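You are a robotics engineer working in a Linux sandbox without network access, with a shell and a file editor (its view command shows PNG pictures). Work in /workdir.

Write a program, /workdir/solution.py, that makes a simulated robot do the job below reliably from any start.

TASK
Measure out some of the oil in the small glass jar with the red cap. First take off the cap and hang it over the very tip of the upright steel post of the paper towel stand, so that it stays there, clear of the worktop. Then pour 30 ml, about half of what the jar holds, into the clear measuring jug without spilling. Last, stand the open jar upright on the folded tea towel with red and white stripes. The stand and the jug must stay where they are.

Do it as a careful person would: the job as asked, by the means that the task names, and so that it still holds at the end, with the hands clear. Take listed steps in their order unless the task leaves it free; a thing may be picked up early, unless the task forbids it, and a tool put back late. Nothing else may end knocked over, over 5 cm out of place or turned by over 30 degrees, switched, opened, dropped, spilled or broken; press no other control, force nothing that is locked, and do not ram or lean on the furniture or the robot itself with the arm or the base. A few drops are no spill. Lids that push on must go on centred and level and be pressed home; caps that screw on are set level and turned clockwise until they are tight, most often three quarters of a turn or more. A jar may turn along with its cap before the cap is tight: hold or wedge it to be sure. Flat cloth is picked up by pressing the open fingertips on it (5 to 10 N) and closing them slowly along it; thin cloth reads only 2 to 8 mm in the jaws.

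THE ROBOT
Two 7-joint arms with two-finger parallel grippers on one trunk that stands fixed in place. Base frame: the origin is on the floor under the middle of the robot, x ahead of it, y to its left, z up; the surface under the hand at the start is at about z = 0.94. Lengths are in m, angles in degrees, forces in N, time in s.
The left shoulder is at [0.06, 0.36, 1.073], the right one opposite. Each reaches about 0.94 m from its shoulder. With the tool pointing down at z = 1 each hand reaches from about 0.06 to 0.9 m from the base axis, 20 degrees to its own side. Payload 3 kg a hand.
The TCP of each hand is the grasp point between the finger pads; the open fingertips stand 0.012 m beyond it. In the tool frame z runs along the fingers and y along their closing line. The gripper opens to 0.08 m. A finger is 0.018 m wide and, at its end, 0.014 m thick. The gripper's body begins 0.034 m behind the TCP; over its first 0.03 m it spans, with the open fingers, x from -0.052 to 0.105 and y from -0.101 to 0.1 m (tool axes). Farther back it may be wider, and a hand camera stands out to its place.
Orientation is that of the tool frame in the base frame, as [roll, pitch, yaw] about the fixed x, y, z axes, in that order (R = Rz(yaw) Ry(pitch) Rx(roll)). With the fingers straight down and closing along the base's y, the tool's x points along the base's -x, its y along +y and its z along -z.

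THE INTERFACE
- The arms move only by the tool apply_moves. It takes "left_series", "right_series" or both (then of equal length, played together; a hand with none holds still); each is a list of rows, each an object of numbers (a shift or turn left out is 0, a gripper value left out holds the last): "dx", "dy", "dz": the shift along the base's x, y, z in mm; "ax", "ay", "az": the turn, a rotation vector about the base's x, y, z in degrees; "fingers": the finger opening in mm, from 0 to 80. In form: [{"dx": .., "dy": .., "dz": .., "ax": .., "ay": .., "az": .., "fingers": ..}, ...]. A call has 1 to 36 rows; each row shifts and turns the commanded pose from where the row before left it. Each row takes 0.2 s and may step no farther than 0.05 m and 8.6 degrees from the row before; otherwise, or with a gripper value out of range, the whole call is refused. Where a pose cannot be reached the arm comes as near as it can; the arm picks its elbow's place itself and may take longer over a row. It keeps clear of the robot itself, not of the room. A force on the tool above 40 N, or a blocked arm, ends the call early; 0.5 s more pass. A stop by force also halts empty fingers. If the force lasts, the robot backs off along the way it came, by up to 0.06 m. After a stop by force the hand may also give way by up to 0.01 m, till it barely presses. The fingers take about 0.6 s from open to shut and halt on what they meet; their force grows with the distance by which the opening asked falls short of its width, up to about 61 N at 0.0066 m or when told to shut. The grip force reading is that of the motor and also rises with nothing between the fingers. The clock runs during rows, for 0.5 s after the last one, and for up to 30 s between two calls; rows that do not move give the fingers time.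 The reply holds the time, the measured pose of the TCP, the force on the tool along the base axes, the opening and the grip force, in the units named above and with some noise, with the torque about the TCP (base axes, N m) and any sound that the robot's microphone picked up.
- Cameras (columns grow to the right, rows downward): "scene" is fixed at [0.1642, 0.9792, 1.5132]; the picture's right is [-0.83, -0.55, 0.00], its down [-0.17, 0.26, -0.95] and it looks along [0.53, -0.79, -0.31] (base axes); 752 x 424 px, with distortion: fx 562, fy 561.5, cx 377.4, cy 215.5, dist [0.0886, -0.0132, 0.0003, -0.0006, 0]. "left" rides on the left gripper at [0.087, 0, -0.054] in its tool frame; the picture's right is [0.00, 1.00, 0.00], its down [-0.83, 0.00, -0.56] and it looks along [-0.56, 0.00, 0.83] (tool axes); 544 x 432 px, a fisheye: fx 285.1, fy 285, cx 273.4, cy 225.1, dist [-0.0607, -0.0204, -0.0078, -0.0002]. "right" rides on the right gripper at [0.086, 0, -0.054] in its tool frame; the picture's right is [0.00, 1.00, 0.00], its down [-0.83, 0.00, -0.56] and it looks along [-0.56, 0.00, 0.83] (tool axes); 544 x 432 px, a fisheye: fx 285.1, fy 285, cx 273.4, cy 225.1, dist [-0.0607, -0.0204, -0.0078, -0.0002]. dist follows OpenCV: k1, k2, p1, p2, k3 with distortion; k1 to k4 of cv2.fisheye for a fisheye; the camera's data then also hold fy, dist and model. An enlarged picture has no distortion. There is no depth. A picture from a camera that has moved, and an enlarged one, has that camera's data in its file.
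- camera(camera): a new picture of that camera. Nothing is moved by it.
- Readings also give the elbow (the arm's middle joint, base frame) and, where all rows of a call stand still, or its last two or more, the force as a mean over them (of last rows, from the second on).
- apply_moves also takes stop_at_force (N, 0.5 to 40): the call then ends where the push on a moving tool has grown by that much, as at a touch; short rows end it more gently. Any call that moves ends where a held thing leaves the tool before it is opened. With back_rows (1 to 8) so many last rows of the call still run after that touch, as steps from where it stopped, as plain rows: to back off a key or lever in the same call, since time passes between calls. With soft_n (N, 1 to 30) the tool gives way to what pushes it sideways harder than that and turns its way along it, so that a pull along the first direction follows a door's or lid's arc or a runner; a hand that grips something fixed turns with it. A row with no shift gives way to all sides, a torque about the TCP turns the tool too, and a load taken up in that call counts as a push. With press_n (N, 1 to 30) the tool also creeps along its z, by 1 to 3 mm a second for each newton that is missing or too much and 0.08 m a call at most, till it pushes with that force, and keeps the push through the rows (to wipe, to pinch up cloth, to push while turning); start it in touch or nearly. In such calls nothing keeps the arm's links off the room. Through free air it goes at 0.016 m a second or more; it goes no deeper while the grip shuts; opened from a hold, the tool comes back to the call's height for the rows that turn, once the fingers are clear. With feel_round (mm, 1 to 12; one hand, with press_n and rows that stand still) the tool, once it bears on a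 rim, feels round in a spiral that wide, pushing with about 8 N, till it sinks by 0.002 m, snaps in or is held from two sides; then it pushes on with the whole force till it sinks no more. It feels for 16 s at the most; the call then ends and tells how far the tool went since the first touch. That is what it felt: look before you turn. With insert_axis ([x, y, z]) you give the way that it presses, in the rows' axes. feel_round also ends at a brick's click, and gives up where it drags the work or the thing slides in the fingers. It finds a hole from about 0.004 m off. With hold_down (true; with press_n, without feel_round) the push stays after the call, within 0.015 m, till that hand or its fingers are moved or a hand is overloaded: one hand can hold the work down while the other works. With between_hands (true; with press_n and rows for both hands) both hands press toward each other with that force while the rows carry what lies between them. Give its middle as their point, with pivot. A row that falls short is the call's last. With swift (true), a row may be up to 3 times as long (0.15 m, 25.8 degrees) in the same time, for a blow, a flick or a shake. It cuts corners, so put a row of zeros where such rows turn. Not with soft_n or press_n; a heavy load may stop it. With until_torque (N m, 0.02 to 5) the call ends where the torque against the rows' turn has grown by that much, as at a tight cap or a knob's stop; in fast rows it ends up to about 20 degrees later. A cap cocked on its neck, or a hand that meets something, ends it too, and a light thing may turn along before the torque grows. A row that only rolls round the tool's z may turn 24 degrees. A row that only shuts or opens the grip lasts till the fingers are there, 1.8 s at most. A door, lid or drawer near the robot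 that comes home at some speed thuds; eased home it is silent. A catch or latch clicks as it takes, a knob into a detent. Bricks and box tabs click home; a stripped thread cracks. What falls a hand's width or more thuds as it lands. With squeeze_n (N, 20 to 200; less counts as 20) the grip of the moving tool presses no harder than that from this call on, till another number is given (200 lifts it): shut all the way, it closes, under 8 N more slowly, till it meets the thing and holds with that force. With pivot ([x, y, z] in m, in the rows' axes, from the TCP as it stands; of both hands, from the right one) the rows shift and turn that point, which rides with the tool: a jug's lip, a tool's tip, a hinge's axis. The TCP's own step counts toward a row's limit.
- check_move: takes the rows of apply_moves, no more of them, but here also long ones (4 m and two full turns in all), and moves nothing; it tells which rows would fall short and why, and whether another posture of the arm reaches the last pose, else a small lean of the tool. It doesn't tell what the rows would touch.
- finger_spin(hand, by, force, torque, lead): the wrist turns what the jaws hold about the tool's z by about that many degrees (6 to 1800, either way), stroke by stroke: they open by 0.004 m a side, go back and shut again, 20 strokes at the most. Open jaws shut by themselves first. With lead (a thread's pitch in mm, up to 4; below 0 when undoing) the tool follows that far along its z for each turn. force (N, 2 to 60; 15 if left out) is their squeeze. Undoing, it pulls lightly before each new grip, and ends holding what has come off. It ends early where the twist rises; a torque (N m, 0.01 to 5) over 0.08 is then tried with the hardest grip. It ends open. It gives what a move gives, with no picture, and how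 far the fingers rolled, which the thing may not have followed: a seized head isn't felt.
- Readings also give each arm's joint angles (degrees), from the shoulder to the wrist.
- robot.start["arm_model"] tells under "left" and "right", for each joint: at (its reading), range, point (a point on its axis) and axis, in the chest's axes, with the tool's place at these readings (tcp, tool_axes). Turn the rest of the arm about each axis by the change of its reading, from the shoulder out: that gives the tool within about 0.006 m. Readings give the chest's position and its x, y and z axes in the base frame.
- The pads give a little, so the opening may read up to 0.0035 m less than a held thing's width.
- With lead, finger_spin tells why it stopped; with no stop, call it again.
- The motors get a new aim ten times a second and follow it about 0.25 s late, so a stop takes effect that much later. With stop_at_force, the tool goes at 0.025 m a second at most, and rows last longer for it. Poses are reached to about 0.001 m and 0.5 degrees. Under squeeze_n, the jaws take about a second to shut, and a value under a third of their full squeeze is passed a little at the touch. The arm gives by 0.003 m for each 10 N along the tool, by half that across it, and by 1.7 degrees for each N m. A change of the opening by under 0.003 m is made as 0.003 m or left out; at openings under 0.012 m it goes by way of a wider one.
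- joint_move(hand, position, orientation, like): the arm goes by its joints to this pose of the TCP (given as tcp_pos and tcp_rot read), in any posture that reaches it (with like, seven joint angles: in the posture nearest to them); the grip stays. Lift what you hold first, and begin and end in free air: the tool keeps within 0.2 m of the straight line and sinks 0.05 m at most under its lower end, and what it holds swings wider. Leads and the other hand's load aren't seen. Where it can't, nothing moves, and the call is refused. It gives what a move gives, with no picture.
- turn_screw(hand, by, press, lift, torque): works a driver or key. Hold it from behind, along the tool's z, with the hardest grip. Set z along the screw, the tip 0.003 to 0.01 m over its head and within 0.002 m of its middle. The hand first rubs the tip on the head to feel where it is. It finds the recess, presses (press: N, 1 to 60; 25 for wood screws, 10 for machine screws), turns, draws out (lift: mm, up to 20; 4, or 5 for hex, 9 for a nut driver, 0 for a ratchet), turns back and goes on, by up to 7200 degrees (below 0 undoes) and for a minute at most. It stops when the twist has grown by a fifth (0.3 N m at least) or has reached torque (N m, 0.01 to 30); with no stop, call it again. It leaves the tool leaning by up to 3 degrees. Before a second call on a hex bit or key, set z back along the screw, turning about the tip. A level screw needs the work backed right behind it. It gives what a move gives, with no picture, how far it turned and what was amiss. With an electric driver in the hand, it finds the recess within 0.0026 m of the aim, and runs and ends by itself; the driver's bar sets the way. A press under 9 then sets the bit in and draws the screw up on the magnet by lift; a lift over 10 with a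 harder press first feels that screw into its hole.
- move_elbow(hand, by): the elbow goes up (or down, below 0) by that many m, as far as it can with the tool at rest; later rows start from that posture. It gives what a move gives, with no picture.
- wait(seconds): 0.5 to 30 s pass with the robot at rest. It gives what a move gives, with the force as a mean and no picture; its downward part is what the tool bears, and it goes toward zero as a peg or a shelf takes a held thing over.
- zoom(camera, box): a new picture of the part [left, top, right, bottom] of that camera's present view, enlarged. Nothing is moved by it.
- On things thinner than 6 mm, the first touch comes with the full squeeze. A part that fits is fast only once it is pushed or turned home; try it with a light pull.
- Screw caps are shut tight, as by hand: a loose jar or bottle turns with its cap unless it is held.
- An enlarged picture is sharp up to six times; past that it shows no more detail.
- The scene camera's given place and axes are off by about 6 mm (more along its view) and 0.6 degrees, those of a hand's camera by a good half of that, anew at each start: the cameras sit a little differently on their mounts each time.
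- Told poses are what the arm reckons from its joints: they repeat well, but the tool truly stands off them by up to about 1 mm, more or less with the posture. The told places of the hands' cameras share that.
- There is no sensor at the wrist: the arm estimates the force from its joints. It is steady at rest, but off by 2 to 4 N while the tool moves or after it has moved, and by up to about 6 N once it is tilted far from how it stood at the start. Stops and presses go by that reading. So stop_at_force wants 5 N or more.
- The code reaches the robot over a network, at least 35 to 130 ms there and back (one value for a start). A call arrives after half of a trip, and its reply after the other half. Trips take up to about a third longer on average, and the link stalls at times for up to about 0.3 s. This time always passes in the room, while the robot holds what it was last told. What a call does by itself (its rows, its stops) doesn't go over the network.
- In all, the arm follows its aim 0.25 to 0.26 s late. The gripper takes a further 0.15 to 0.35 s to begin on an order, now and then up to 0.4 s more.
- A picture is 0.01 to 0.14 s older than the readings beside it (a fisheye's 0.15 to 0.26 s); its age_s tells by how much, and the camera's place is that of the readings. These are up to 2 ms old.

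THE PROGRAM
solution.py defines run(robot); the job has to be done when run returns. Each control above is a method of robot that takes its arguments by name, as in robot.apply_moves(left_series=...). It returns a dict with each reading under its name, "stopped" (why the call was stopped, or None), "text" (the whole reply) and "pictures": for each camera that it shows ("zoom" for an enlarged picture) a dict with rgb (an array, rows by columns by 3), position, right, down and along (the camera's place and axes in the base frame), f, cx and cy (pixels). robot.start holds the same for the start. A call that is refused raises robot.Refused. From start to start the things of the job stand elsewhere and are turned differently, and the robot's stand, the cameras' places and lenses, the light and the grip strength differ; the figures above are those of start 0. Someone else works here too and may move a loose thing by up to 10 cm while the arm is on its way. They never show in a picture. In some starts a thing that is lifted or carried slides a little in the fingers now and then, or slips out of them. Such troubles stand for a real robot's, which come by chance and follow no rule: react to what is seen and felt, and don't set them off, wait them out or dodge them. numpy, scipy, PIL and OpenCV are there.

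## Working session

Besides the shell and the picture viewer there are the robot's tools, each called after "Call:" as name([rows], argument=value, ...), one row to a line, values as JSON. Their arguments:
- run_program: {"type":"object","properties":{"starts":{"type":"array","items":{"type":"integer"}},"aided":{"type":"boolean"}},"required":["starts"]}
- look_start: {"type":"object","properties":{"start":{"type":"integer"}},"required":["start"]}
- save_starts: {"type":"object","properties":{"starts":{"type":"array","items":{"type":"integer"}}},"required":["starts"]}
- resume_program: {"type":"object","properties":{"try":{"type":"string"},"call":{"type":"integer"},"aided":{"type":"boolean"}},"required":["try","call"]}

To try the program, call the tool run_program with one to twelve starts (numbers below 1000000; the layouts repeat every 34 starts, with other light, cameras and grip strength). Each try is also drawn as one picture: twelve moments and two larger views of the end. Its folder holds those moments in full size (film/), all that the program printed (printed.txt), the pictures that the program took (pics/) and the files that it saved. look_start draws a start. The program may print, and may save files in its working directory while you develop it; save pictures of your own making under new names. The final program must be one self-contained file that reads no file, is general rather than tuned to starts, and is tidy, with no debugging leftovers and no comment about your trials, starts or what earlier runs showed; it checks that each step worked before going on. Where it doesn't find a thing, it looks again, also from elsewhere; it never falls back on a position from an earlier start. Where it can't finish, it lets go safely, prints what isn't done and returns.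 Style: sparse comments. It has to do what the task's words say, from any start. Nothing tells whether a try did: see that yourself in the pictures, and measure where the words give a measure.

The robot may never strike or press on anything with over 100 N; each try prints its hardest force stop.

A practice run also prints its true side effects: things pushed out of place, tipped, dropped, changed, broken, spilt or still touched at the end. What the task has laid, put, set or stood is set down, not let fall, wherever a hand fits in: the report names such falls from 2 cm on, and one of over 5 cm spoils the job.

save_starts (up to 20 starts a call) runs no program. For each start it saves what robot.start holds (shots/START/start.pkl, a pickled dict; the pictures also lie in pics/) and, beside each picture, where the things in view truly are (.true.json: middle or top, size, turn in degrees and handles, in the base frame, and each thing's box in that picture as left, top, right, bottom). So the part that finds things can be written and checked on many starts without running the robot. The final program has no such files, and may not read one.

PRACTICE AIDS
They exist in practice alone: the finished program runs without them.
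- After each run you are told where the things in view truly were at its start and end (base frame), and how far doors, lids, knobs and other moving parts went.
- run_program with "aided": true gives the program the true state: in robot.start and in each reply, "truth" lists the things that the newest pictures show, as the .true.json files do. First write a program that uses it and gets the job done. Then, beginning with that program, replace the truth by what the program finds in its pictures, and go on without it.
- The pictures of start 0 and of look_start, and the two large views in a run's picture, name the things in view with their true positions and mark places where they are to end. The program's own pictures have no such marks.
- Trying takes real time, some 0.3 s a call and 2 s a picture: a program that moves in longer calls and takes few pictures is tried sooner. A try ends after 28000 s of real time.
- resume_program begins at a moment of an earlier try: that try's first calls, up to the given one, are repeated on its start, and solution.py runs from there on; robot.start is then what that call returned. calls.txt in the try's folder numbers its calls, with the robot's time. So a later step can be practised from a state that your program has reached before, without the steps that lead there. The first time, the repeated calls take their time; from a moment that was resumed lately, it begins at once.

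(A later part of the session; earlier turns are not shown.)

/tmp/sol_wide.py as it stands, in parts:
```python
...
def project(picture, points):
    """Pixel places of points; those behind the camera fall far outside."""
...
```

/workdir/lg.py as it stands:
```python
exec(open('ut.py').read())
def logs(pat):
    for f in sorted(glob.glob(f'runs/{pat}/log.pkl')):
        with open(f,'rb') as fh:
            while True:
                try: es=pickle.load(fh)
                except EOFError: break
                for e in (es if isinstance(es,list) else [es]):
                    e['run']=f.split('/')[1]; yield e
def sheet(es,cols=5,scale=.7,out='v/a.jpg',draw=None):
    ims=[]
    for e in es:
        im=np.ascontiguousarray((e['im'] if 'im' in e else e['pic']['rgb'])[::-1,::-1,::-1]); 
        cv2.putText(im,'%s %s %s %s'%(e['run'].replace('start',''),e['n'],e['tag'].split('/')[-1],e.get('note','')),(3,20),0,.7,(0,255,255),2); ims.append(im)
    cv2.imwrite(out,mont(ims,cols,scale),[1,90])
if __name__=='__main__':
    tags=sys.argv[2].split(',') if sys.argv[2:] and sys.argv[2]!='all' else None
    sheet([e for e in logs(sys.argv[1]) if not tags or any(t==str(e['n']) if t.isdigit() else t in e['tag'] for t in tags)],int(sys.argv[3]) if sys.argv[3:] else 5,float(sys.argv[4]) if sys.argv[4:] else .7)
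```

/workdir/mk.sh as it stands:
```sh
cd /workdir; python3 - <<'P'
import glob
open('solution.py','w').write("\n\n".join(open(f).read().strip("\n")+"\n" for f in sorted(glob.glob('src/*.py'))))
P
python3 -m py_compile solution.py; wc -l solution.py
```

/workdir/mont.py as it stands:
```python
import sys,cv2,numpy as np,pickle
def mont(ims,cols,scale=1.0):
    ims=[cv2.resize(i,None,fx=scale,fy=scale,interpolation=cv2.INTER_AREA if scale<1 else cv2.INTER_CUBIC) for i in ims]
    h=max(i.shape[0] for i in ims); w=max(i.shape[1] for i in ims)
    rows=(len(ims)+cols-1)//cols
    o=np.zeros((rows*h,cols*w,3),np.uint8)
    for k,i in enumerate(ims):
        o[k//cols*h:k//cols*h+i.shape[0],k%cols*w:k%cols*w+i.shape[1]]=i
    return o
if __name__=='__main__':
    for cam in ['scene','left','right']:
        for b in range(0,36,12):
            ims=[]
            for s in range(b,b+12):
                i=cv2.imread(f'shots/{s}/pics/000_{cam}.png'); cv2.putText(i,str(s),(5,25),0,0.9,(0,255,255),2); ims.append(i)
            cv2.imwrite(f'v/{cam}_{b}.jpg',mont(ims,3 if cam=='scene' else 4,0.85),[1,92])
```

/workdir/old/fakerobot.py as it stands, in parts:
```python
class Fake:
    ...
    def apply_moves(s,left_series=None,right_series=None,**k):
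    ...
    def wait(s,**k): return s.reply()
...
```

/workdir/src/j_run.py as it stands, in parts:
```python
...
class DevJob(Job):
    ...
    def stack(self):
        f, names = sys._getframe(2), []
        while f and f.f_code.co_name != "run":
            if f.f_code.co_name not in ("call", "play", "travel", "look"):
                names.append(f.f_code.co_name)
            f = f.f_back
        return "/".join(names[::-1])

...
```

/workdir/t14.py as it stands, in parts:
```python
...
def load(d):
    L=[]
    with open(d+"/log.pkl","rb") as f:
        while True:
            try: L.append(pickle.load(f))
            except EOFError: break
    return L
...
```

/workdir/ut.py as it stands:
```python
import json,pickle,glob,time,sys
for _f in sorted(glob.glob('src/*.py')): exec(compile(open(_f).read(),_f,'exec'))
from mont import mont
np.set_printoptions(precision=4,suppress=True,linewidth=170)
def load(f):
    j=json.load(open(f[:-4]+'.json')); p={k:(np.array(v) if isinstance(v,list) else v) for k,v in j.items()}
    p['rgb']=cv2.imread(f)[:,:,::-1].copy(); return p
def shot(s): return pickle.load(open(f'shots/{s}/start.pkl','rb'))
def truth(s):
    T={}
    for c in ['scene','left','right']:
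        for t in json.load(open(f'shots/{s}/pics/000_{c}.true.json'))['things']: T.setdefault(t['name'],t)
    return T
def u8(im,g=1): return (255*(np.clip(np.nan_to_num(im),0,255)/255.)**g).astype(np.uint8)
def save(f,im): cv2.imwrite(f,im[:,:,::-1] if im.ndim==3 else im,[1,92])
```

View /workdir/v/a.jpg

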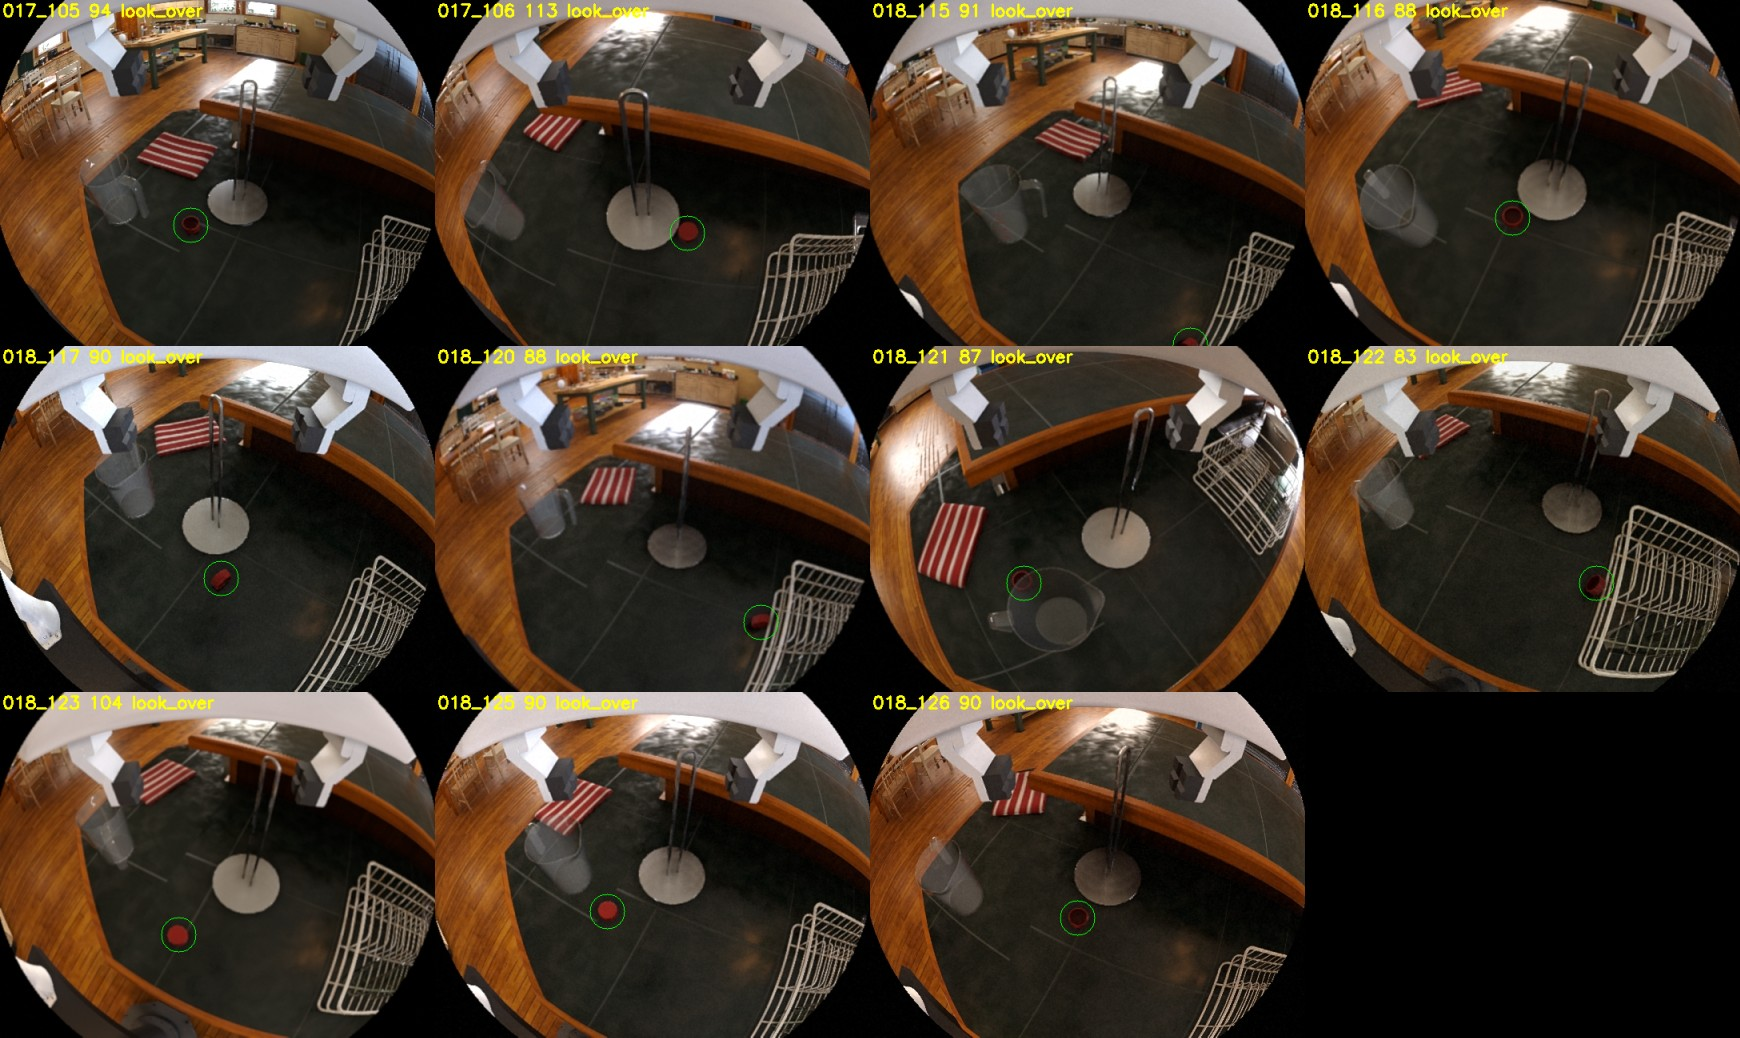

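```bash
cd /workdir; cp -r src old/src_018; cat > solution.py <<'P'
import numpy as np
def run(robot):
    def go(tag, rows, **k):
        r = robot.apply_moves(right_series=rows, **k)
        print(tag, r["right_tcp_pos"], r["right_tcp_rot"], r["right_contact_force"], r["right_grip_width"], r["right_finger_force"], "L", r["left_tcp_pos"], r["left_contact_force"], (r["stopped"] or "")[:60])
        return r
    go("hold", [{}, {}])
    go("open", [{"fingers": 54}, {}, {}, {}])
    robot.zoom(camera="right", box=[170, 100, 380, 310])
    robot.zoom(camera="left", box=[170, 0, 380, 210])
    go("up", [{"dz": 2}] * 8, stop_at_force=8)
    r = go("still", [{}, {}])
    go("down", [{"dz": (1.361 - r["right_tcp_pos"][2]) * 1000}, {}])
    go("rock", [{"ax": 3}] * 2 + [{"ax": -3}] * 4 + [{"ax": 3}] * 2)
    go("rock", [{"ax": 3}] * 3 + [{"ax": -3}] * 6 + [{"ax": 3}] * 3)
    go("up", [{"dz": 2}] * 8, stop_at_force=8)
    robot.zoom(camera="right", box=[170, 100, 380, 310])
P
```

```text
(no output)
```

Call:
resume_program(try="018_start118", call=32, aided=true)

```text
start 118: the program ran to its end; ended at 87 s after 11 calls; force stops 0; side effects: spice is still touched; spice/cap is still touched; picture: runs/019_start118/film.png
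truly, at the start (base frame, m): spice jar middle [0.597, -0.275, 0.991], turned 144.0 degrees; lid middle [0.597, -0.275, 1.037], turned 144.0 degrees; paper towel stand middle [0.821, -0.234, 1.097], turned -3.0 degrees; measuring jug middle [0.589, 0.151, 1.012], turned -104.0 degrees; folded tea towel middle [0.96, 0.265, 0.948], turned -71.0 degrees
truly, at the end (base frame, m): spice jar middle [0.397, -0.001, 1.32], turned 162.0 degrees; lid middle [0.396, 0.0, 1.366], turned 162.0 degrees; paper towel stand middle [0.821, -0.234, 1.097], turned -3.0 degrees; measuring jug middle [0.589, 0.151, 1.012], turned -104.0 degrees; folded tea towel middle [0.96, 0.265, 0.948], turned -71.0 degrees
truly, parts that move: dishwasher program dial turns from 0 (shut) to 240 (open) degrees: 0 at the start, 0 to 0 on the way, 0 at the end
hold [0.3997, 0.0, 1.3611] [179.7, -0.3, -94.9] [-0.1, 2.1, -0.2] 0.0377 67.6 L [0.4003, -0.0014, 1.3067] [4.0, -0.4, -0.3] 
open [0.4031, -0.0016, 1.361] [179.8, -0.3, -95.1] [6.9, 0.9, -1.1] 0.0529 0.0 L [0.3968, -0.0024, 1.3069] [-4.8, -0.1, -0.3] 
up [0.4037, -0.0015, 1.3644] [179.9, -0.5, -95.1] [-0.5, 2.9, -1.7] 0.0536 0.1 L [0.3971, -0.0023, 1.3104] [2.4, -1.1, -1.3] stopped in row 5 (right hand): the force on the tool changed
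still [0.4037, -0.0015, 1.3642] [179.8, -0.5, -95.1] [-0.3, 2.8, -1.4] 0.0536 0.0 L [0.3971, -0.0023, 1.3103] [2.5, -1.1, -1.6] 
down [0.4036, -0.0015, 1.363] [179.8, -0.4, -95.1] [0.7, 1.8, 2.4] 0.0536 0.1 L [0.397, -0.0025, 1.3089] [1.5, -1.7, -5.8] 
rock [0.4032, -0.0011, 1.363] [179.9, -0.8, -94.4] [0.0, 2.0, 3.9] 0.0536 0.1 L [0.3968, -0.0026, 1.3089] [1.8, -1.7, -6.9] 
rock [0.4034, -0.0013, 1.3628] [179.7, -0.9, -94.0] [1.1, 3.1, 5.8] 0.0536 0.1 L [0.3966, -0.0031, 1.309] [0.1, -3.2, -6.2] 
up [0.4038, -0.0012, 1.3665] [179.9, -1.1, -94.0] [-2.2, 2.5, -0.7] 0.0536 0.1 L [0.3969, -0.0028, 1.3125] [1.3, -2.1, -2.0] stopped in row 5 (right hand): the force on the tool changed
```

```bash
cd /workdir; ls runs/019_start118/pics | tail; python3 - <<'P'
import cv2,glob,numpy as np
fs=sorted(glob.glob('runs/019_start118/pics/*zoom*.png'))[-3:]
cv2.imwrite('v/a.jpg',np.hstack([cv2.imread(f)[::-1,::-1] for f in fs]))
P
```

```text
047_zoom.json
047_zoom.png
048_zoom.json
048_zoom.png
056_zoom.json
056_zoom.png
```

View /workdir/v/a.jpg

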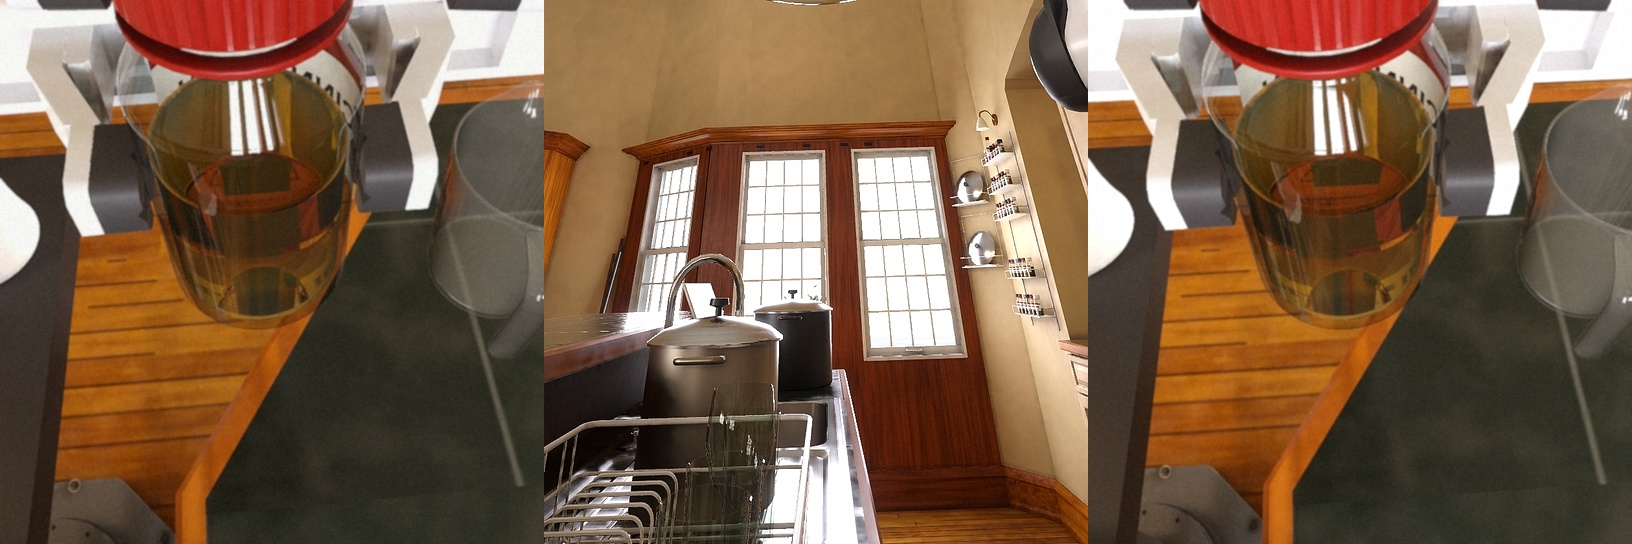

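```bash
cd /workdir; cat > solution.py <<'P'
import numpy as np
def run(robot):
    def go(tag, rows, **k):
        r = robot.apply_moves(right_series=rows, **k)
        print(tag, r["right_tcp_pos"], r["right_tcp_rot"], r["right_contact_force"], r["right_ft_torque"], r["right_grip_width"], "L", r["left_tcp_pos"], r["left_contact_force"], (r["stopped"] or "")[:30])
        return r
    def pic():
        robot.wait(seconds=.5)
        robot.zoom(camera="right", box=[173, 230, 373, 430])
    pic()
    go("open", [{"fingers": 54}, {}, {}, {}])
    pic()
    go("x", [{"dx": 1}] * 10, stop_at_force=20)
    pic()
    go("twist", [{"az": 3}] * 6 + [{}], stop_at_force=20)
    pic()
    go("twist", [{"az": -3}] * 12 + [{}], stop_at_force=20)
    pic()
    go("twist", [{"az": 3}] * 6 + [{}], stop_at_force=20)
    go("down", [{"dz": -1}] * 10, stop_at_force=15)
    pic()
P
```

```text
(no output)
```

Call:
resume_program(try="018_start118", call=32, aided=true)

```text
start 118: the program ran to its end; ended at 95 s after 18 calls; force stops 0; side effects: spice is still touched; spice/cap is still touched; picture: runs/020_start118/film.png
truly, at the start (base frame, m): spice jar middle [0.597, -0.275, 0.991], turned 144.0 degrees; lid middle [0.597, -0.275, 1.037], turned 144.0 degrees; paper towel stand middle [0.821, -0.234, 1.097], turned -3.0 degrees; measuring jug middle [0.589, 0.151, 1.012], turned -104.0 degrees; folded tea towel middle [0.96, 0.265, 0.948], turned -71.0 degrees
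truly, at the end (base frame, m): spice jar middle [0.401, -0.002, 1.314], turned 165.0 degrees; lid middle [0.401, -0.001, 1.36], turned 165.0 degrees; paper towel stand middle [0.821, -0.234, 1.097], turned -3.0 degrees; measuring jug middle [0.589, 0.151, 1.012], turned -104.0 degrees; folded tea towel middle [0.96, 0.265, 0.948], turned -71.0 degrees
open [0.4028, -0.0017, 1.3609] [179.8, -0.3, -95.1] [7.4, 0.8, -0.5] [-0.23, -0.1, -0.02] 0.0529 L [0.3969, -0.0025, 1.3069] [-5.4, -0.9, -0.5] 
x [0.4087, -0.0003, 1.3609] [179.5, -0.4, -94.8] [-4.1, 1.6, -1.5] [-0.29, -0.02, -0.06] 0.0536 L [0.401, -0.0011, 1.3066] [5.4, -2.1, -1.1] 
twist [0.4084, 0.0008, 1.3611] [179.6, -0.1, -77.1] [-3.6, 4.0, -0.7] [-0.16, 0.13, -0.03] 0.054 L [0.401, -0.0022, 1.3061] [7.6, -3.6, 0.3] 
twist [0.4097, -0.0001, 1.3615] [179.8, -0.1, -112.7] [-6.0, -1.5, 0.3] [-0.04, -0.3, 0.05] 0.0536 L [0.401, -0.0009, 1.3056] [6.4, -1.0, 0.4] 
twist [0.4089, 0.0009, 1.3615] [179.8, -0.1, -94.8] [-3.5, 4.1, 0.7] [-0.13, -0.04, -0.2] 0.054 L [0.4004, -0.003, 1.3059] [6.3, -4.4, -0.1] 
down [0.4088, 0.0002, 1.3524] [179.8, -0.1, -94.7] [-3.5, 2.5, 3.2] [-0.22, -0.06, -0.14] 0.0536 L [0.4009, -0.0016, 1.3053] [5.5, -1.9, 0.4]
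```

```bash
cd /workdir; python3 - <<'P'
import cv2,glob,numpy as np
from mont import mont
fs=sorted(glob.glob('runs/020_start118/pics/*zoom*.png'))[-6:]
cv2.imwrite('v/a.jpg',mont([cv2.imread(f)[::-1,::-1].copy() for f in fs],3,1))
P
```

```text
(no output)
```

View /workdir/v/a.jpg

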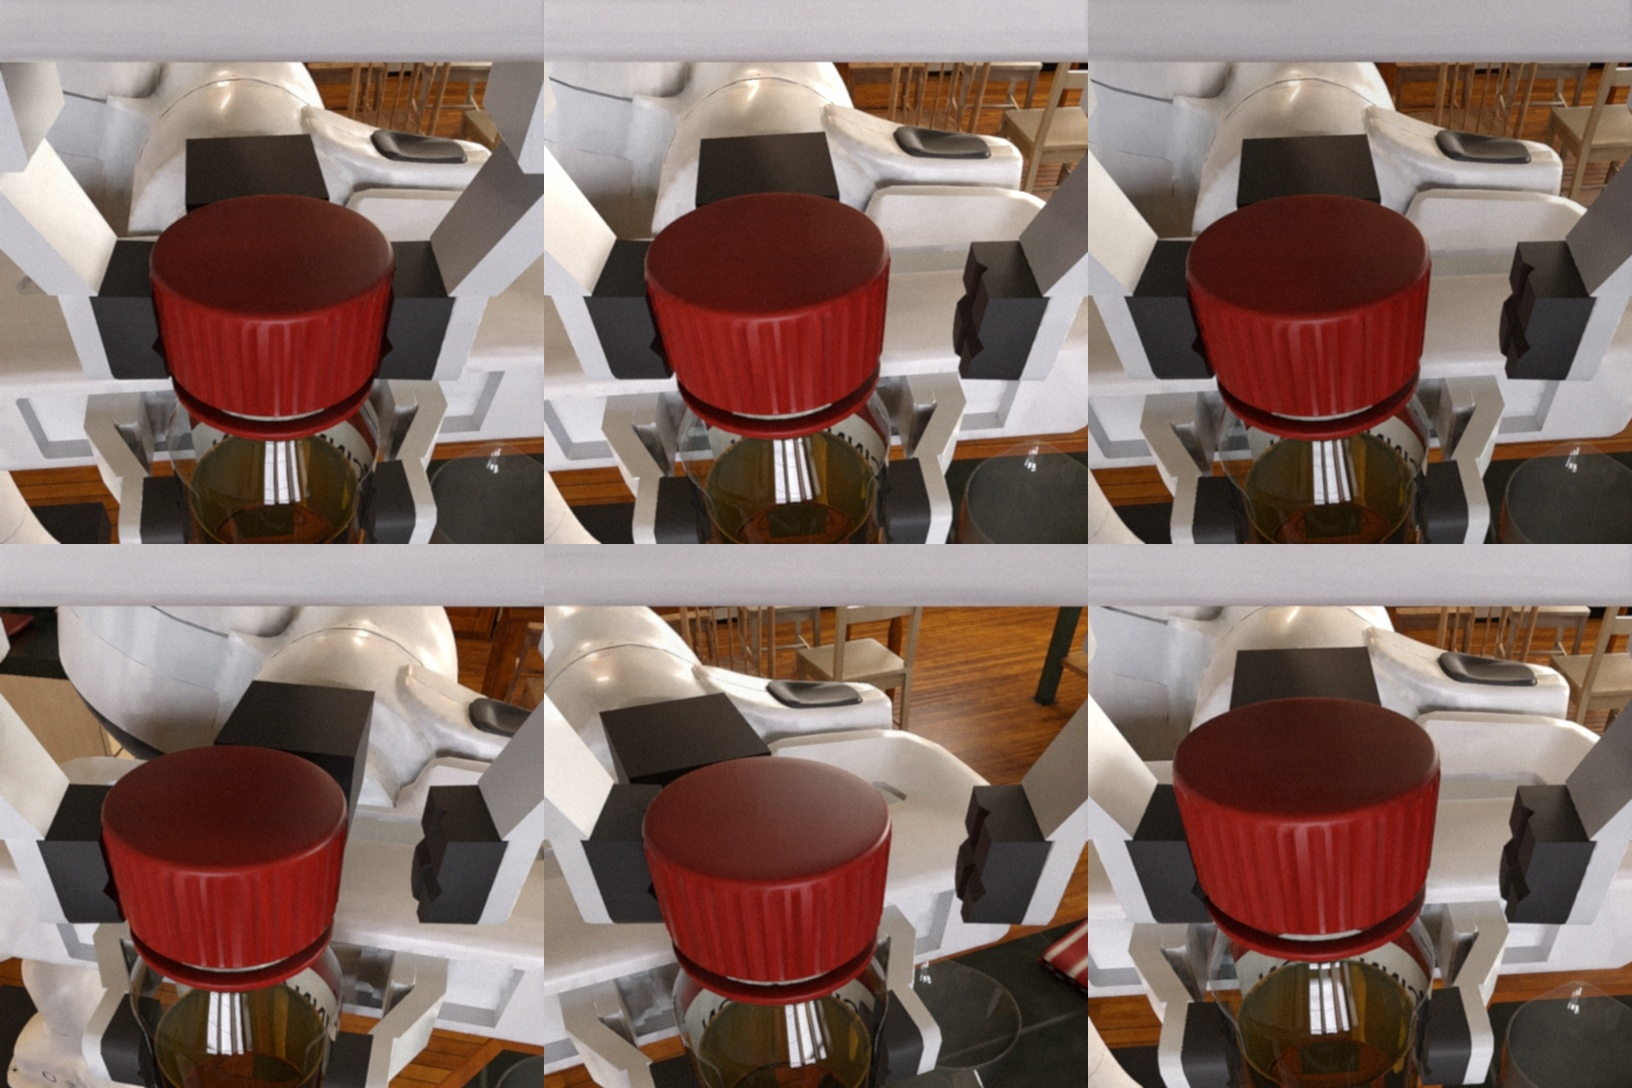

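```bash
cd /workdir; cat > solution.py <<'P'
import numpy as np
def run(robot):
    def go(tag, rows, **k):
        r = robot.apply_moves(right_series=rows, **k)
        print(tag, r["right_tcp_pos"], r["right_contact_force"], r["right_grip_width"], "L", r["left_tcp_pos"], r["left_contact_force"], (r["stopped"] or "")[:30])
        return r
    go("open", [{"fingers": 54}, {}, {}, {}])
    for i in range(7):
        go("down", [{"dz": -2}, {}])
    go("up", [{"dz": 2}] * 16, stop_at_force=10)
P
```

```text
(no output)
```

Call:
resume_program(try="018_start118", call=32, aided=true)

```text
start 118: the program ran to its end; ended at 85 s after 9 calls; force stops 0; side effects: spice is still touched; spice/cap is still touched; picture: runs/021_start118/film.png
truly, at the start (base frame, m): spice jar middle [0.597, -0.275, 0.991], turned 144.0 degrees; lid middle [0.597, -0.275, 1.037], turned 144.0 degrees; paper towel stand middle [0.821, -0.234, 1.097], turned -3.0 degrees; measuring jug middle [0.589, 0.151, 1.012], turned -104.0 degrees; folded tea towel middle [0.96, 0.265, 0.948], turned -71.0 degrees
truly, at the end (base frame, m): spice jar middle [0.397, -0.001, 1.317], turned 160.0 degrees; lid middle [0.396, -0.001, 1.363], turned 160.0 degrees; paper towel stand middle [0.821, -0.234, 1.097], turned -3.0 degrees; measuring jug middle [0.589, 0.151, 1.012], turned -104.0 degrees; folded tea towel middle [0.96, 0.265, 0.948], turned -71.0 degrees
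open [0.4028, -0.0017, 1.3609] [7.4, 1.0, 1.2] 0.0529 L [0.397, -0.0024, 1.3067] [-4.3, 0.5, 0.0] 
down [0.4032, -0.0016, 1.3601] [7.3, 1.7, 3.5] 0.0529 L [0.397, -0.0025, 1.306] [-4.9, 0.1, -0.8] 
down [0.4034, -0.0018, 1.3589] [7.9, 1.5, 5.9] 0.0529 L [0.3972, -0.0024, 1.3049] [-4.8, 0.1, -0.4] 
down [0.4031, -0.0019, 1.3581] [9.0, 1.9, 7.5] 0.0529 L [0.3971, -0.0027, 1.3041] [-5.4, -0.1, -2.4] 
down [0.4034, -0.0018, 1.3569] [8.7, 2.2, 10.1] 0.0529 L [0.3975, -0.0026, 1.303] [-6.0, -0.8, -4.6] 
down [0.4031, -0.0022, 1.3558] [10.5, 2.6, 12.1] 0.0529 L [0.3972, -0.0029, 1.3018] [-6.6, -0.5, -6.8] 
down [0.403, -0.0018, 1.355] [9.6, -0.3, 14.0] 0.0529 L [0.3972, -0.0024, 1.301] [-6.0, 0.7, -8.6] 
down [0.4031, -0.0021, 1.3539] [8.4, -0.3, 15.9] 0.0529 L [0.3975, -0.0027, 1.3001] [-5.7, -0.1, -10.9] 
up [0.4034, -0.0018, 1.3634] [1.3, 3.1, -1.2] 0.0536 L [0.397, -0.0026, 1.309] [2.0, -1.2, -0.9] stopped in row 11 (right hand)
```

```bash
cd /workdir; cat > solution.py <<'P'
import numpy as np
def run(robot):
    def go(tag, rows, **k):
        r = robot.apply_moves(right_series=rows, **k)
        print(tag, r["right_tcp_pos"], r["right_tcp_rot"], r["right_contact_force"], r["right_grip_width"], "L", r["left_tcp_pos"], r["left_contact_force"], (r["stopped"] or "")[:30])
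        return r
    go("open", [{"fingers": 54}, {}, {}, {}])
    for i in range(5):
        go("twist", [{"az": -3}] * 2 + [{}])
    for i in range(5):
        go("twist", [{"az": 3}] * 4 + [{}])
    go("twist", [{"az": -3}] * 10 + [{}])
    go("up", [{"dz": 2}] * 16, stop_at_force=10)
P
```

```text
(no output)
```

Call:
resume_program(try="018_start118", call=32, aided=true)

```text
start 118: the program ran to its end; ended at 96 s after 13 calls; force stops 0; side effects: spice is still touched; picture: runs/022_start118/film.png
truly, at the start (base frame, m): spice jar middle [0.597, -0.275, 0.991], turned 144.0 degrees; lid middle [0.597, -0.275, 1.037], turned 144.0 degrees; paper towel stand middle [0.821, -0.234, 1.097], turned -3.0 degrees; measuring jug middle [0.589, 0.151, 1.012], turned -104.0 degrees; folded tea towel middle [0.96, 0.265, 0.948], turned -71.0 degrees
truly, at the end (base frame, m): spice jar middle [0.4, 0.0, 1.315], turned 161.0 degrees; lid middle [0.4, 0.001, 1.361], turned 161.0 degrees; paper towel stand middle [0.821, -0.234, 1.097], turned -3.0 degrees; measuring jug middle [0.589, 0.151, 1.012], turned -104.0 degrees; folded tea towel middle [0.96, 0.265, 0.948], turned -71.0 degrees
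open [0.4028, -0.0017, 1.3609] [179.8, -0.3, -95.1] [7.4, 1.0, 1.2] 0.0529 L [0.397, -0.0024, 1.3067] [-4.3, 0.5, 0.0] 
twist [0.4025, -0.0022, 1.3609] [180.0, -0.4, -99.4] [8.1, 0.4, -0.4] 0.0529 L [0.3967, -0.0019, 1.3065] [-4.5, 1.6, -0.1] 
twist [0.4029, -0.0031, 1.3608] [179.9, -0.5, -106.4] [6.0, -4.1, 0.8] 0.0529 L [0.3984, 0.0003, 1.3067] [-3.7, 5.2, -0.3] 
twist [0.4026, -0.0035, 1.3607] [179.8, -0.4, -112.6] [2.7, -6.5, -0.3] 0.0533 L [0.3996, 0.0016, 1.3069] [-1.3, 6.5, -0.7] 
twist [0.4002, -0.0004, 1.3612] [179.7, -0.3, -119.1] [0.6, -0.9, -1.1] 0.0536 L [0.4004, -0.0017, 1.3065] [2.9, -2.0, -2.1] 
twist [0.4002, -0.0004, 1.3611] [179.7, -0.3, -125.1] [-0.9, -1.2, -0.6] 0.0536 L [0.4004, -0.0017, 1.3066] [2.8, -2.0, -2.2] 
twist [0.4004, -0.0005, 1.3611] [179.7, -0.3, -113.1] [-1.5, 1.5, 0.2] 0.0536 L [0.4004, -0.0017, 1.3066] [2.6, -2.1, -2.2] 
twist [0.4005, -0.0005, 1.3611] [179.6, -0.3, -101.3] [0.2, 2.0, -0.9] 0.0536 L [0.4004, -0.0017, 1.3066] [2.9, -2.0, -2.0] 
twist [0.4004, -0.0004, 1.361] [179.6, -0.3, -89.2] [0.1, 0.7, -0.1] 0.0536 L [0.4004, -0.0017, 1.3066] [2.8, -2.0, -2.1] 
twist [0.4001, -0.0008, 1.3617] [179.9, -0.2, -77.1] [-1.7, 0.5, -0.2] 0.0536 L [0.4002, -0.0017, 1.3064] [2.8, -2.0, -2.1] 
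twist [0.4001, -0.0001, 1.3617] [179.8, -0.2, -64.9] [0.5, 1.4, 0.4] 0.0536 L [0.4002, -0.0017, 1.3064] [2.8, -2.3, -2.2] 
twist [0.4, -0.0003, 1.3615] [179.9, -0.3, -95.2] [0.2, 1.3, -1.4] 0.0536 L [0.4002, -0.0017, 1.3064] [2.8, -2.0, -2.3] 
up [0.4003, -0.0007, 1.3937] [179.9, -0.3, -95.1] [0.4, 2.1, -2.3] 0.0536 L [0.4002, -0.0017, 1.3064] [2.8, -2.3, -2.2]
```

```bash
cd /workdir; sh mk.sh; grep -n "" runs/018_start123/dev.txt | sed -n '/fetch_cap/,$p' | cut -c1-250 | head -90
```

```text
1793 solution.py
107:96 attempt/hang/fetch_cap/draw_back/draw_back/grip apply 192.0 right [0.4005, -0.0002, 1.4302] F [-0.1, 0.4, 0.9] w 0.044 0.0799  
108:97 attempt/hang/fetch_cap/draw_back/draw_back/back_off/shift/slide apply 193.3 right [0.4002, -0.0002, 1.4591] F [0.5, 0.1, 0.4] w 0.044 0.0799  
109:98 attempt/hang/fetch_cap/draw_back/draw_back/park/reach joint 195.4 right [0.4614, -0.1727, 1.4718] F [-0.4, 1.5, 0.9] w 0.044 0.0799  dq 1
110:99 attempt/hang/fetch_cap/draw_back/draw_back/park/reach joint 197.6 right [0.4199, -0.3898, 1.3723] F [0.5, 1.1, 1.2] w 0.044 0.0799  dq 0
111:100 attempt/hang/fetch_cap/park/reach joint 199.1 left [0.4661, 0.1818, 1.3628] F [1.6, -1.6, 0.1] w 0.044 0.0799  dq 1
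112:101 attempt/hang/fetch_cap/park/reach joint 200.5 left [0.4202, 0.39, 1.3731] F [1.7, -3.3, 0.5] w 0.044 0.0799  dq 1
113:102 attempt/hang/fetch_cap/search/look_over/reach joint 202.7 right [0.5323, -0.1262, 1.3254] F [-0.1, -0.2, 0.7] w 0.044 0.0799  dq 1
114:104   PIC attempt/hang/fetch_cap/search/look_over right {'left': [0.4193, 0.3912, 1.332]} TRUE foot [0.42, 0.389, 1.3305] 1 -166.0 cap [0.52, -0.048, 0.958] 0
115:      find_cap (([0.517, -0.0496, 0.949] [0.0, 0.0, 1.0]) 0.9999) (0.5s)
116:105 attempt/hang/fetch_cap/take_fallen/reach joint 206.2 right [0.5171, -0.0494, 1.0371] F [0.3, 0.3, 0.2] w 0.044 0.0799  dq 4
117:106 attempt/hang/fetch_cap/take_fallen/approach/slide apply 207.4 right [0.5172, -0.0493, 0.9974] F [-0.1, -0.4, 0.8] w 0.044 0.0799  
118:107 attempt/hang/fetch_cap/take_fallen/approach/feel apply 210.2 right [0.5162, -0.0498, 0.9569] F [-0.4, 0.4, 0.5] w 0.044 0.0799  
119:108 attempt/hang/fetch_cap/take_fallen/grip apply 213.9 right [0.5172, -0.0493, 0.9573] F [0.0, -0.4, 0.0] w 0.044 0.0381  
120:109 attempt/hang/fetch_cap/take_fallen/shift/slide apply 216.9 right [0.5169, -0.05, 1.0374] F [-0.2, -0.4, -0.3] w 0.044 0.0381  
121:110 attempt/hang/fetch_cap/park/reach joint 219.0 right [0.4197, -0.3903, 1.3723] F [1.7, 1.0, 1.0] w 0.044 0.0381  dq 0
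122:111 attempt/hang/rest_cap/show_jar/reach joint 221.0 left [0.4014, 0.0483, 1.3057] F [0.7, -0.8, 0.4] w 0.044 0.0381  dq 0
123:112 attempt/hang/rest_cap/show_jar/slide apply 222.3 left [0.4009, -0.001, 1.3057] F [1.0, -0.4, 0.8] w 0.044 0.0381  
124:113 attempt/hang/rest_cap/carry_over/reach joint 224.4 right [0.4548, -0.1901, 1.4376] F [0.2, -0.4, 0.6] w 0.044 0.0381  dq 0
125:114 attempt/hang/rest_cap/carry_over/reach joint 226.2 right [0.3996, 0.0007, 1.4356] F [-1.1, -1.7, 0.7] w 0.044 0.0378  dq 3
126:116   PIC attempt/hang/rest_cap/sight_jar right {'left': [0.4002, -0.0001, 1.2643], 'right': [0.4002, 0.0002, 1.4176]} TRUE foot [0.401, -0.002, 1.2625] 1 -167.0 cap [0.403, 0.002, 1.436] 0
127:      fit_ring ([0.4009, -0.0011, 1.261] 0.8476) (0.0s)
128:117   PIC attempt/hang/rest_cap/see_held_cap right {'left': [0.4002, 0.0001, 1.261], 'right': [0.4002, 0.0002, 1.4176]} TRUE foot [0.401, -0.002, 1.2625] 1 -167.0 cap [0.403, 0.002, 1.436] 0
129:      fit_cap ([0.4016, 0.0008, 1.4378] 0.5623) (0.0s)
130:      fit_held_cap ([0.4065, 0.0042, 1.4336] 0.5623) (0.1s)
131:118 attempt/hang/rest_cap/touch_down/slide apply 228.4 right [0.394, -0.0035, 1.4127] F [-0.9, 0.2, 1.1] w 0.044 0.0378  
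132:119 attempt/hang/rest_cap/touch_down/feel apply 232.9 right [0.3941, -0.0034, 1.3819] F [1.0, 0.6, 2.4] w 0.044 0.0378 stopped in row 20 (right hand): the force on the tool changed by as much as was asked; the commanded pose now lies on the row's
133:120 attempt/hang/rest_cap apply 250.1 right [0.3959, -0.0076, 1.3803] F [2.5, -0.3, 7.1] w 0.044 0.0378  
134:121 attempt/hang/rest_cap/slide apply 251.1 right [0.3943, -0.0045, 1.3809] F [3.1, -2.5, 5.5] w 0.044 0.0378  
135:122 attempt/hang/rest_cap/let_go/grip apply 252.6 right [0.3934, -0.0028, 1.3777] F [0.4, -0.8, 1.3] w 0.044 0.054  
136:123 attempt/hang/rest_cap/let_go/back_off/shift/slide apply 254.0 right [0.3946, -0.0033, 1.4282] F [-0.2, 0.2, -0.8] w 0.044 0.054  
137:124 attempt/hang/rest_cap/let_go/grip apply 255.7 right [0.3947, -0.0032, 1.4282] F [-0.4, 0.6, -0.6] w 0.044 0.0799  
138:125 attempt/hang/take_cap/show_jar/slide apply 256.5 left [0.4012, -0.0016, 1.3095] F [0.3, -1.5, -0.3] w 0.044 0.0799  
139:126 attempt/hang/take_cap/reach joint 257.5 right [0.4004, -0.0002, 1.4414] F [0.4, -0.1, 0.0] w 0.044 0.0799  dq 0
140:128   PIC attempt/hang/take_cap/see_cap right {'left': [0.3996, -0.0004, 1.2654]} TRUE foot [0.401, -0.003, 1.2675] 1 -167.0 cap [0.395, -0.005, 1.382] 31
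141:      fit_cap ([0.3953, -0.005, 1.3807] 0.939) (0.2s)
142:129 attempt/hang/take_cap/reach joint 261.1 right [0.3207, 0.0135, 1.4843] F [0.0, -0.2, 1.4] w 0.044 0.0799  dq 4
143:130 attempt/hang/take_cap/reach joint_move RAISED joint_move was refused: it found no way there; nothing moved 261.1 [0.4006, -0.0023, 1.3096] [0.3207, 0.0135, 1.4843]
144:DRAW BACK joint_move was refused: it found no way there; nothing moved
145:131 attempt/draw_back/draw_back/grip apply 262.5 right [0.3205, 0.0137, 1.4835] F [0.1, -0.3, 1.8] w 0.044 0.0799  
146:132 attempt/draw_back/draw_back/back_off/shift/slide apply 263.9 right [0.334, -0.0151, 1.5222] F [-0.7, -0.4, 1.1] w 0.044 0.0799  
147:133 attempt/draw_back/draw_back/park/reach joint 266.1 right [0.4198, -0.3904, 1.3726] F [0.4, 0.8, -0.1] w 0.044 0.0799  dq 1
148:134 attempt/hang/take_cap/show_jar/slide apply 266.8 left [0.4006, -0.0021, 1.3096] F [1.1, -3.1, 1.7] w 0.044 0.0799  
149:135 attempt/hang/take_cap/reach joint 268.9 right [0.4574, -0.1885, 1.4386] F [0.2, 0.4, -0.7] w 0.044 0.0799  dq 1
150:136 attempt/hang/take_cap/reach joint 270.6 right [0.3993, 0.0001, 1.4409] F [0.1, -0.5, 0.5] w 0.044 0.0799  dq 6
151:138   PIC attempt/hang/take_cap/see_cap right {'left': [0.3996, -0.0002, 1.2654]} TRUE foot [0.401, -0.003, 1.2675] 1 -166.0 cap [0.396, -0.005, 1.382] 31
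152:      fit_cap ([0.3954, -0.0048, 1.3806] 0.9379) (0.2s)
153:139 attempt/hang/take_cap/reach joint 273.7 right [0.3745, -0.0233, 1.4455] F [-0.2, -0.1, 0.9] w 0.044 0.0799  dq 5
154:140 attempt/hang/take_cap/reach joint 275.1 right [0.3602, -0.0628, 1.4746] F [1.4, 0.2, 0.5] w 0.044 0.0799  dq 0
155:141 attempt/hang/take_cap/reach joint_move RAISED joint_move was refused: it found no way there; nothing moved 275.1 [0.4007, -0.0024, 1.3096] [0.3602, -0.0628, 1.4746]
156:DRAW BACK joint_move was refused: it found no way there; nothing moved
157:142 attempt/draw_back/draw_back/grip apply 276.6 right [0.3601, -0.0626, 1.4745] F [0.4, 0.4, 0.3] w 0.044 0.0799  
158:143 attempt/draw_back/draw_back/back_off/shift/slide apply 277.9 right [0.3757, -0.092, 1.5111] F [0.6, -0.1, 0.8] w 0.044 0.0799  
159:144 attempt/draw_back/draw_back/park/reach joint 280.4 right [0.4198, -0.3898, 1.3727] F [-0.5, 0.9, 1.2] w 0.044 0.0799  dq 0
160:145 attempt/hang/take_cap/show_jar/slide apply 281.1 left [0.4007, -0.002, 1.3096] F [1.6, -3.1, 0.9] w 0.044 0.0799  
161:146 attempt/hang/take_cap/reach joint 283.0 right [0.4551, -0.1837, 1.4396] F [-0.9, -0.5, 0.1] w 0.044 0.0799  dq 1
162:147 attempt/hang/take_cap/reach joint 284.8 right [0.3995, -0.0001, 1.4407] F [0.4, -0.6, -0.1] w 0.044 0.0799  dq 4
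163:149   PIC attempt/hang/take_cap/see_cap right {'left': [0.3998, -0.0006, 1.2653]} TRUE foot [0.401, -0.003, 1.2675] 1 -167.0 cap [0.396, -0.005, 1.382] 31
164:      fit_cap ([0.3951, -0.0053, 1.3811] 0.9361) (0.2s)
165:150 attempt/hang/take_cap/reach joint 288.2 right [0.3477, 0.0368, 1.4933] F [0.7, 1.1, 1.5] w 0.044 0.0799  dq 1
166:151 attempt/hang/take_cap/reach joint_move RAISED joint_move was refused: it found no way there; nothing moved 288.2 [0.4008, -0.0024, 1.3095] [0.3477, 0.0368, 1.4933]
167:DRAW BACK joint_move was refused: it found no way there; nothing moved
168:152 attempt/draw_back/draw_back/grip apply 289.6 right [0.348, 0.037, 1.4928] F [0.4, 1.3, 1.7] w 0.044 0.0799  
169:153 attempt/draw_back/draw_back/back_off/shift/slide apply 291.0 right [0.3529, 0.0043, 1.53] F [1.1, 0.3, 0.4] w 0.044 0.0799  
170:154 attempt/draw_back/draw_back/park/reach joint 293.3 right [0.4199, -0.39, 1.3726] F [-0.1, 1.3, 1.4] w 0.044 0.0799  dq 1
```

```bash
cd /workdir; cat fake.py | head -120; cat fake2.py; python3 -c "
import json
print([t['name'] for t in json.load(open('shots/0/pics/000_scene.true.json'))['things']])"
```

```text
import glob,os
exec(open('ut.py').read())
F=pickle.load(open('isl.pkl','rb'))
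exec(open('old/fakerobot.py').read())
def jugaxis(T):
    c=np.array(T['measuring jug']['centre']); return c-.012*unit((np.array(T['measuring jug']['handles'][0])-c)*[1,1,0])
class FJob(Job):
    def shut_on(s,hand,radius,squeeze=200): s.robot.want=2*radius-.001; return super().shut_on(hand,radius,squeeze)
    def feel(s,hand,shift,force,step=.002):
        if shift[2]<-.015 and abs(shift[0])+abs(shift[1])<1e-6 and force<8: super().feel(hand,shift+(.016 if shift[2]<-.04 else .007)*UP,force,step); return True
        return super().feel(hand,shift,force,step)
    def choose(s,hand,options,meeting=(),seeds=24):
        b=super().choose(hand,options,meeting,seeds)
        f=sys._getframe(1)
        if f.f_code.co_name=='reach': f=f.f_back
        s.trace.append('%s:%s'%(f.f_code.co_name[:7],'-' if b is None else '%.1f/%d'%(b[0],b[3]*1000)))
        return b
    def centre_cap(s,hand,second): s.slide(hand,second); return True
    def measure_oil(s,e): s.e=e; return super().measure_oil(e)
    def cap_hangs(s,h): s.trace.append('across%.2f'%s.across_loop(azimuth_of(s.told[h][1][:,2]))); return True
    def draw_back(s): s.trace.append('TROUBLE[%s]'%sys._getframe(1).f_locals.get('reason')); super().draw_back()
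def mock(n,j,noise):
    T=truth(n); g=globals(); r=np.random.default_rng(n+int(noise*1e4)); e=lambda: np.r_[r.normal(0,noise,2),0]
    tip=np.r_[T['paper towel stand']['centre'][:2],1.254]+e(); jug=np.r_[jugaxis(T)[:2],1.085]+e(); cap=np.r_[T['lid']['centre'][:2],1.046]+e(); tw=np.r_[T['folded tea towel']['centre'][:2],.954]+e()
    g['find_island']=lambda p:((np.array([F[n][0],F[n][1],0]),turn(UP,np.degrees(F[n][2]))),1)
    g['find_cap']=lambda *a,**k:((cap-.011*UP,UP),1); g['find_stand']=lambda *a:(tip,1); g['find_jug']=lambda *a:(jug,1)
    hd=unit((np.array(T['measuring jug']['handles'][0])-jugaxis(T))*[1,1,0]); g['find_handle']=lambda *a:[turn(UP,d)@hd for d in (-5,0,5)]
    g['find_towel']=lambda *a:((tw,turn(UP,T['folded tea towel']['yaw'])),1)
    g['fit_cap']=lambda p,guess,shape,sp:(guess+(.004*UP if len(sp)==1 and shape==SHUT_CAP else 0),1); g['fit_ring']=lambda p,f:(f.copy(),1); g['fit_post']=lambda p,t:(t,T['paper towel stand']['yaw']+float(os.environ.get('LOOP',0)),1)
    g['fit_legs']=lambda p,t,l:(t,1); g['fit_held_cap']=lambda p,t:(t,1)
    g['fit_label']=lambda p,f:(j.robot.label(j),f,1)
    def lev(p,f,lo,hi): p['position']=f+(j.e-.012)*UP; return j.e,1
    g['fit_level']=lev
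if __name__=='__main__':
  import os
  for n in (map(int,sys.argv[1:]) if sys.argv[1:] else range(34)):
    r=Fake(n); j=FJob(r); j.trace=[]; t0=time.time(); mock(n,j,float(os.environ.get('NOISE',0)))
    try: j.run(); res='ok'
    except Trouble as e: res='FAIL '+str(e)
    print(n,j.capper,res,r.calls,'%.0fs cpu %.0f'%(r.t,time.time()-t0),' '.join(j.trace),flush=True)
exec(open('fake.py').read().split("if __name__")[0])
import io,contextlib
class RJob(FJob):
    def grip(s,hand,mm,squeeze=200):
        if mm==0 and sys._getframe(1).f_code.co_name=='take_fallen': s.robot.want=.038
        return super().grip(hand,mm,squeeze)
    def take_fallen(s,hand,name,middle,axis,grips):
        super().take_fallen(hand,name,middle,axis,grips); s.trace.append('TOOK h%.3f p%.0f x%.0f'%(s.grip_height(hand),np.degrees(np.arcsin(-s.told[hand][1][2,2])),s.held[hand].axis[0]))
    def take_cap(s,pitch):
        if s.state.get('gone'):
            s.state['gone']=False; return False
        return super().take_cap(pitch)
    def touch_down(s,hand,pose):
        s.slide(hand,pose)
        if s.held[hand].name=='cap':
            if s.state.pop('inverted',False): return
            s.shift(hand,-.011*UP)
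kind=sys.argv[1]
for n in map(int,sys.argv[3:]):
  for k in range(int(sys.argv[2])):
    r=Fake(n); j=RJob(r); j.trace=[]; mock(n,j,0); j.prepare(); g=globals(); rnd=np.random.default_rng(n*100+k)
    pl=j.free_places(); centre=j.home if kind=='jar' else j.tip-.15*heading(j.facing(j.capper,j.tip))
    pl=pl[np.linalg.norm((pl-centre)[:,:2],axis=1)<(.18 if kind=='jar' else .2)]
    while True:
        p=pl[rnd.integers(len(pl))]; way=heading(rnd.uniform(0,360)); pts=p-np.outer([0,.04,.08] if kind=='jar' else [0],way)
        if np.linalg.norm((pts-j.jug)[:,:2],axis=1).min()>.07 and np.linalg.norm((pts-j.tip)[:,:2],axis=1).min()>(.09 if kind=='jar' else .035) and on_worktop(j.island,pts).all() and p[2]<.95: break
    standing=kind=='cap' and rnd.random()<.7
    j.state={'pose':(p+.009*UP,UP) if standing else (p+.023*UP,way)}; g['find_cap']=lambda *a,**k:(j.state['pose'],1); g['find_lie']=lambda p,m,a:a
    j.last_seen=p; j.trace=[]; t0=time.time()
    try:
        if kind=='jar': del j.columns['jar']; j.park(j.capper); j.open_jar()
        else:
            j.last_seen=None; pose=j.state['pose']; j.open_jar(); j.last_seen=p; j.trace=[]; j.state.update(gone=True,inverted=k%2==1); j.hang()
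        res='ok'
    except Trouble as e: res='FAIL '+str(e)
    print(n,k,j.capper,res,p.round(2)[:2],'up' if standing else '%.0f'%azimuth_of(way),'jug%.2f post%.2f'%(np.linalg.norm((p-j.jug)[:2]),np.linalg.norm((p-j.tip)[:2])),'cpu %.0f'%(time.time()-t0),' '.join(j.trace),flush=True)
['spice jar', 'lid', 'paper towel stand', 'measuring jug', 'folded tea towel']
```

```bash
cd /workdir; cat > t19.py <<'P'
exec(open('lg.py').read().split("if __name__")[0])
ims=[];seen=set()
Y1,Z1,Y0,Z0,X0,X1=map(float,sys.argv[1:7])
for e in logs("018_start1*"):
    if 'fetch_cap' in e['tag'] and e['run'][-3:] in ('122','120','121','115') and e['run'] not in seen:
        seen.add(e['run']); isl=e['island']; p=e['pic']
        W=lambda x,y,z: isl[0]+np.stack(np.broadcast_arrays(x,y,z),-1)@isl[1].T
        c=project(p,W(.22,-.42,1.0)); S=4; u0,v0=int(np.clip(c[0]-100,0,344)),int(np.clip(c[1]-110,0,212))
        im=cv2.resize(p['rgb'][v0:v0+220,u0:u0+200],None,fx=S,fy=S,interpolation=cv2.INTER_CUBIC); im=u8(im,.7)
        t=np.linspace(0,1,14)
        for pts,col in ((W(X0+(X1-X0)*t,Y1,Z1),(0,255,0)),(W(X0+(X1-X0)*t,Y0,Z0),(0,255,255)),(W(X0,Y1-.3*t,Z1),(0,255,0)),(W(X1,Y1-.3*t,Z1),(0,255,0))):
            for u,v in project(p,pts): cv2.circle(im,(int((u-u0+.5)*S),int((v-v0+.5)*S)),3,col,-1)
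        ims.append(im[::-1,::-1,::-1].copy())
cv2.imwrite('v/a.jpg',mont(ims,4,.55))
P
python3 t19.py -0.39 1.068 -0.405 0.945 0.055 0.39
```

```text
(no output)
```

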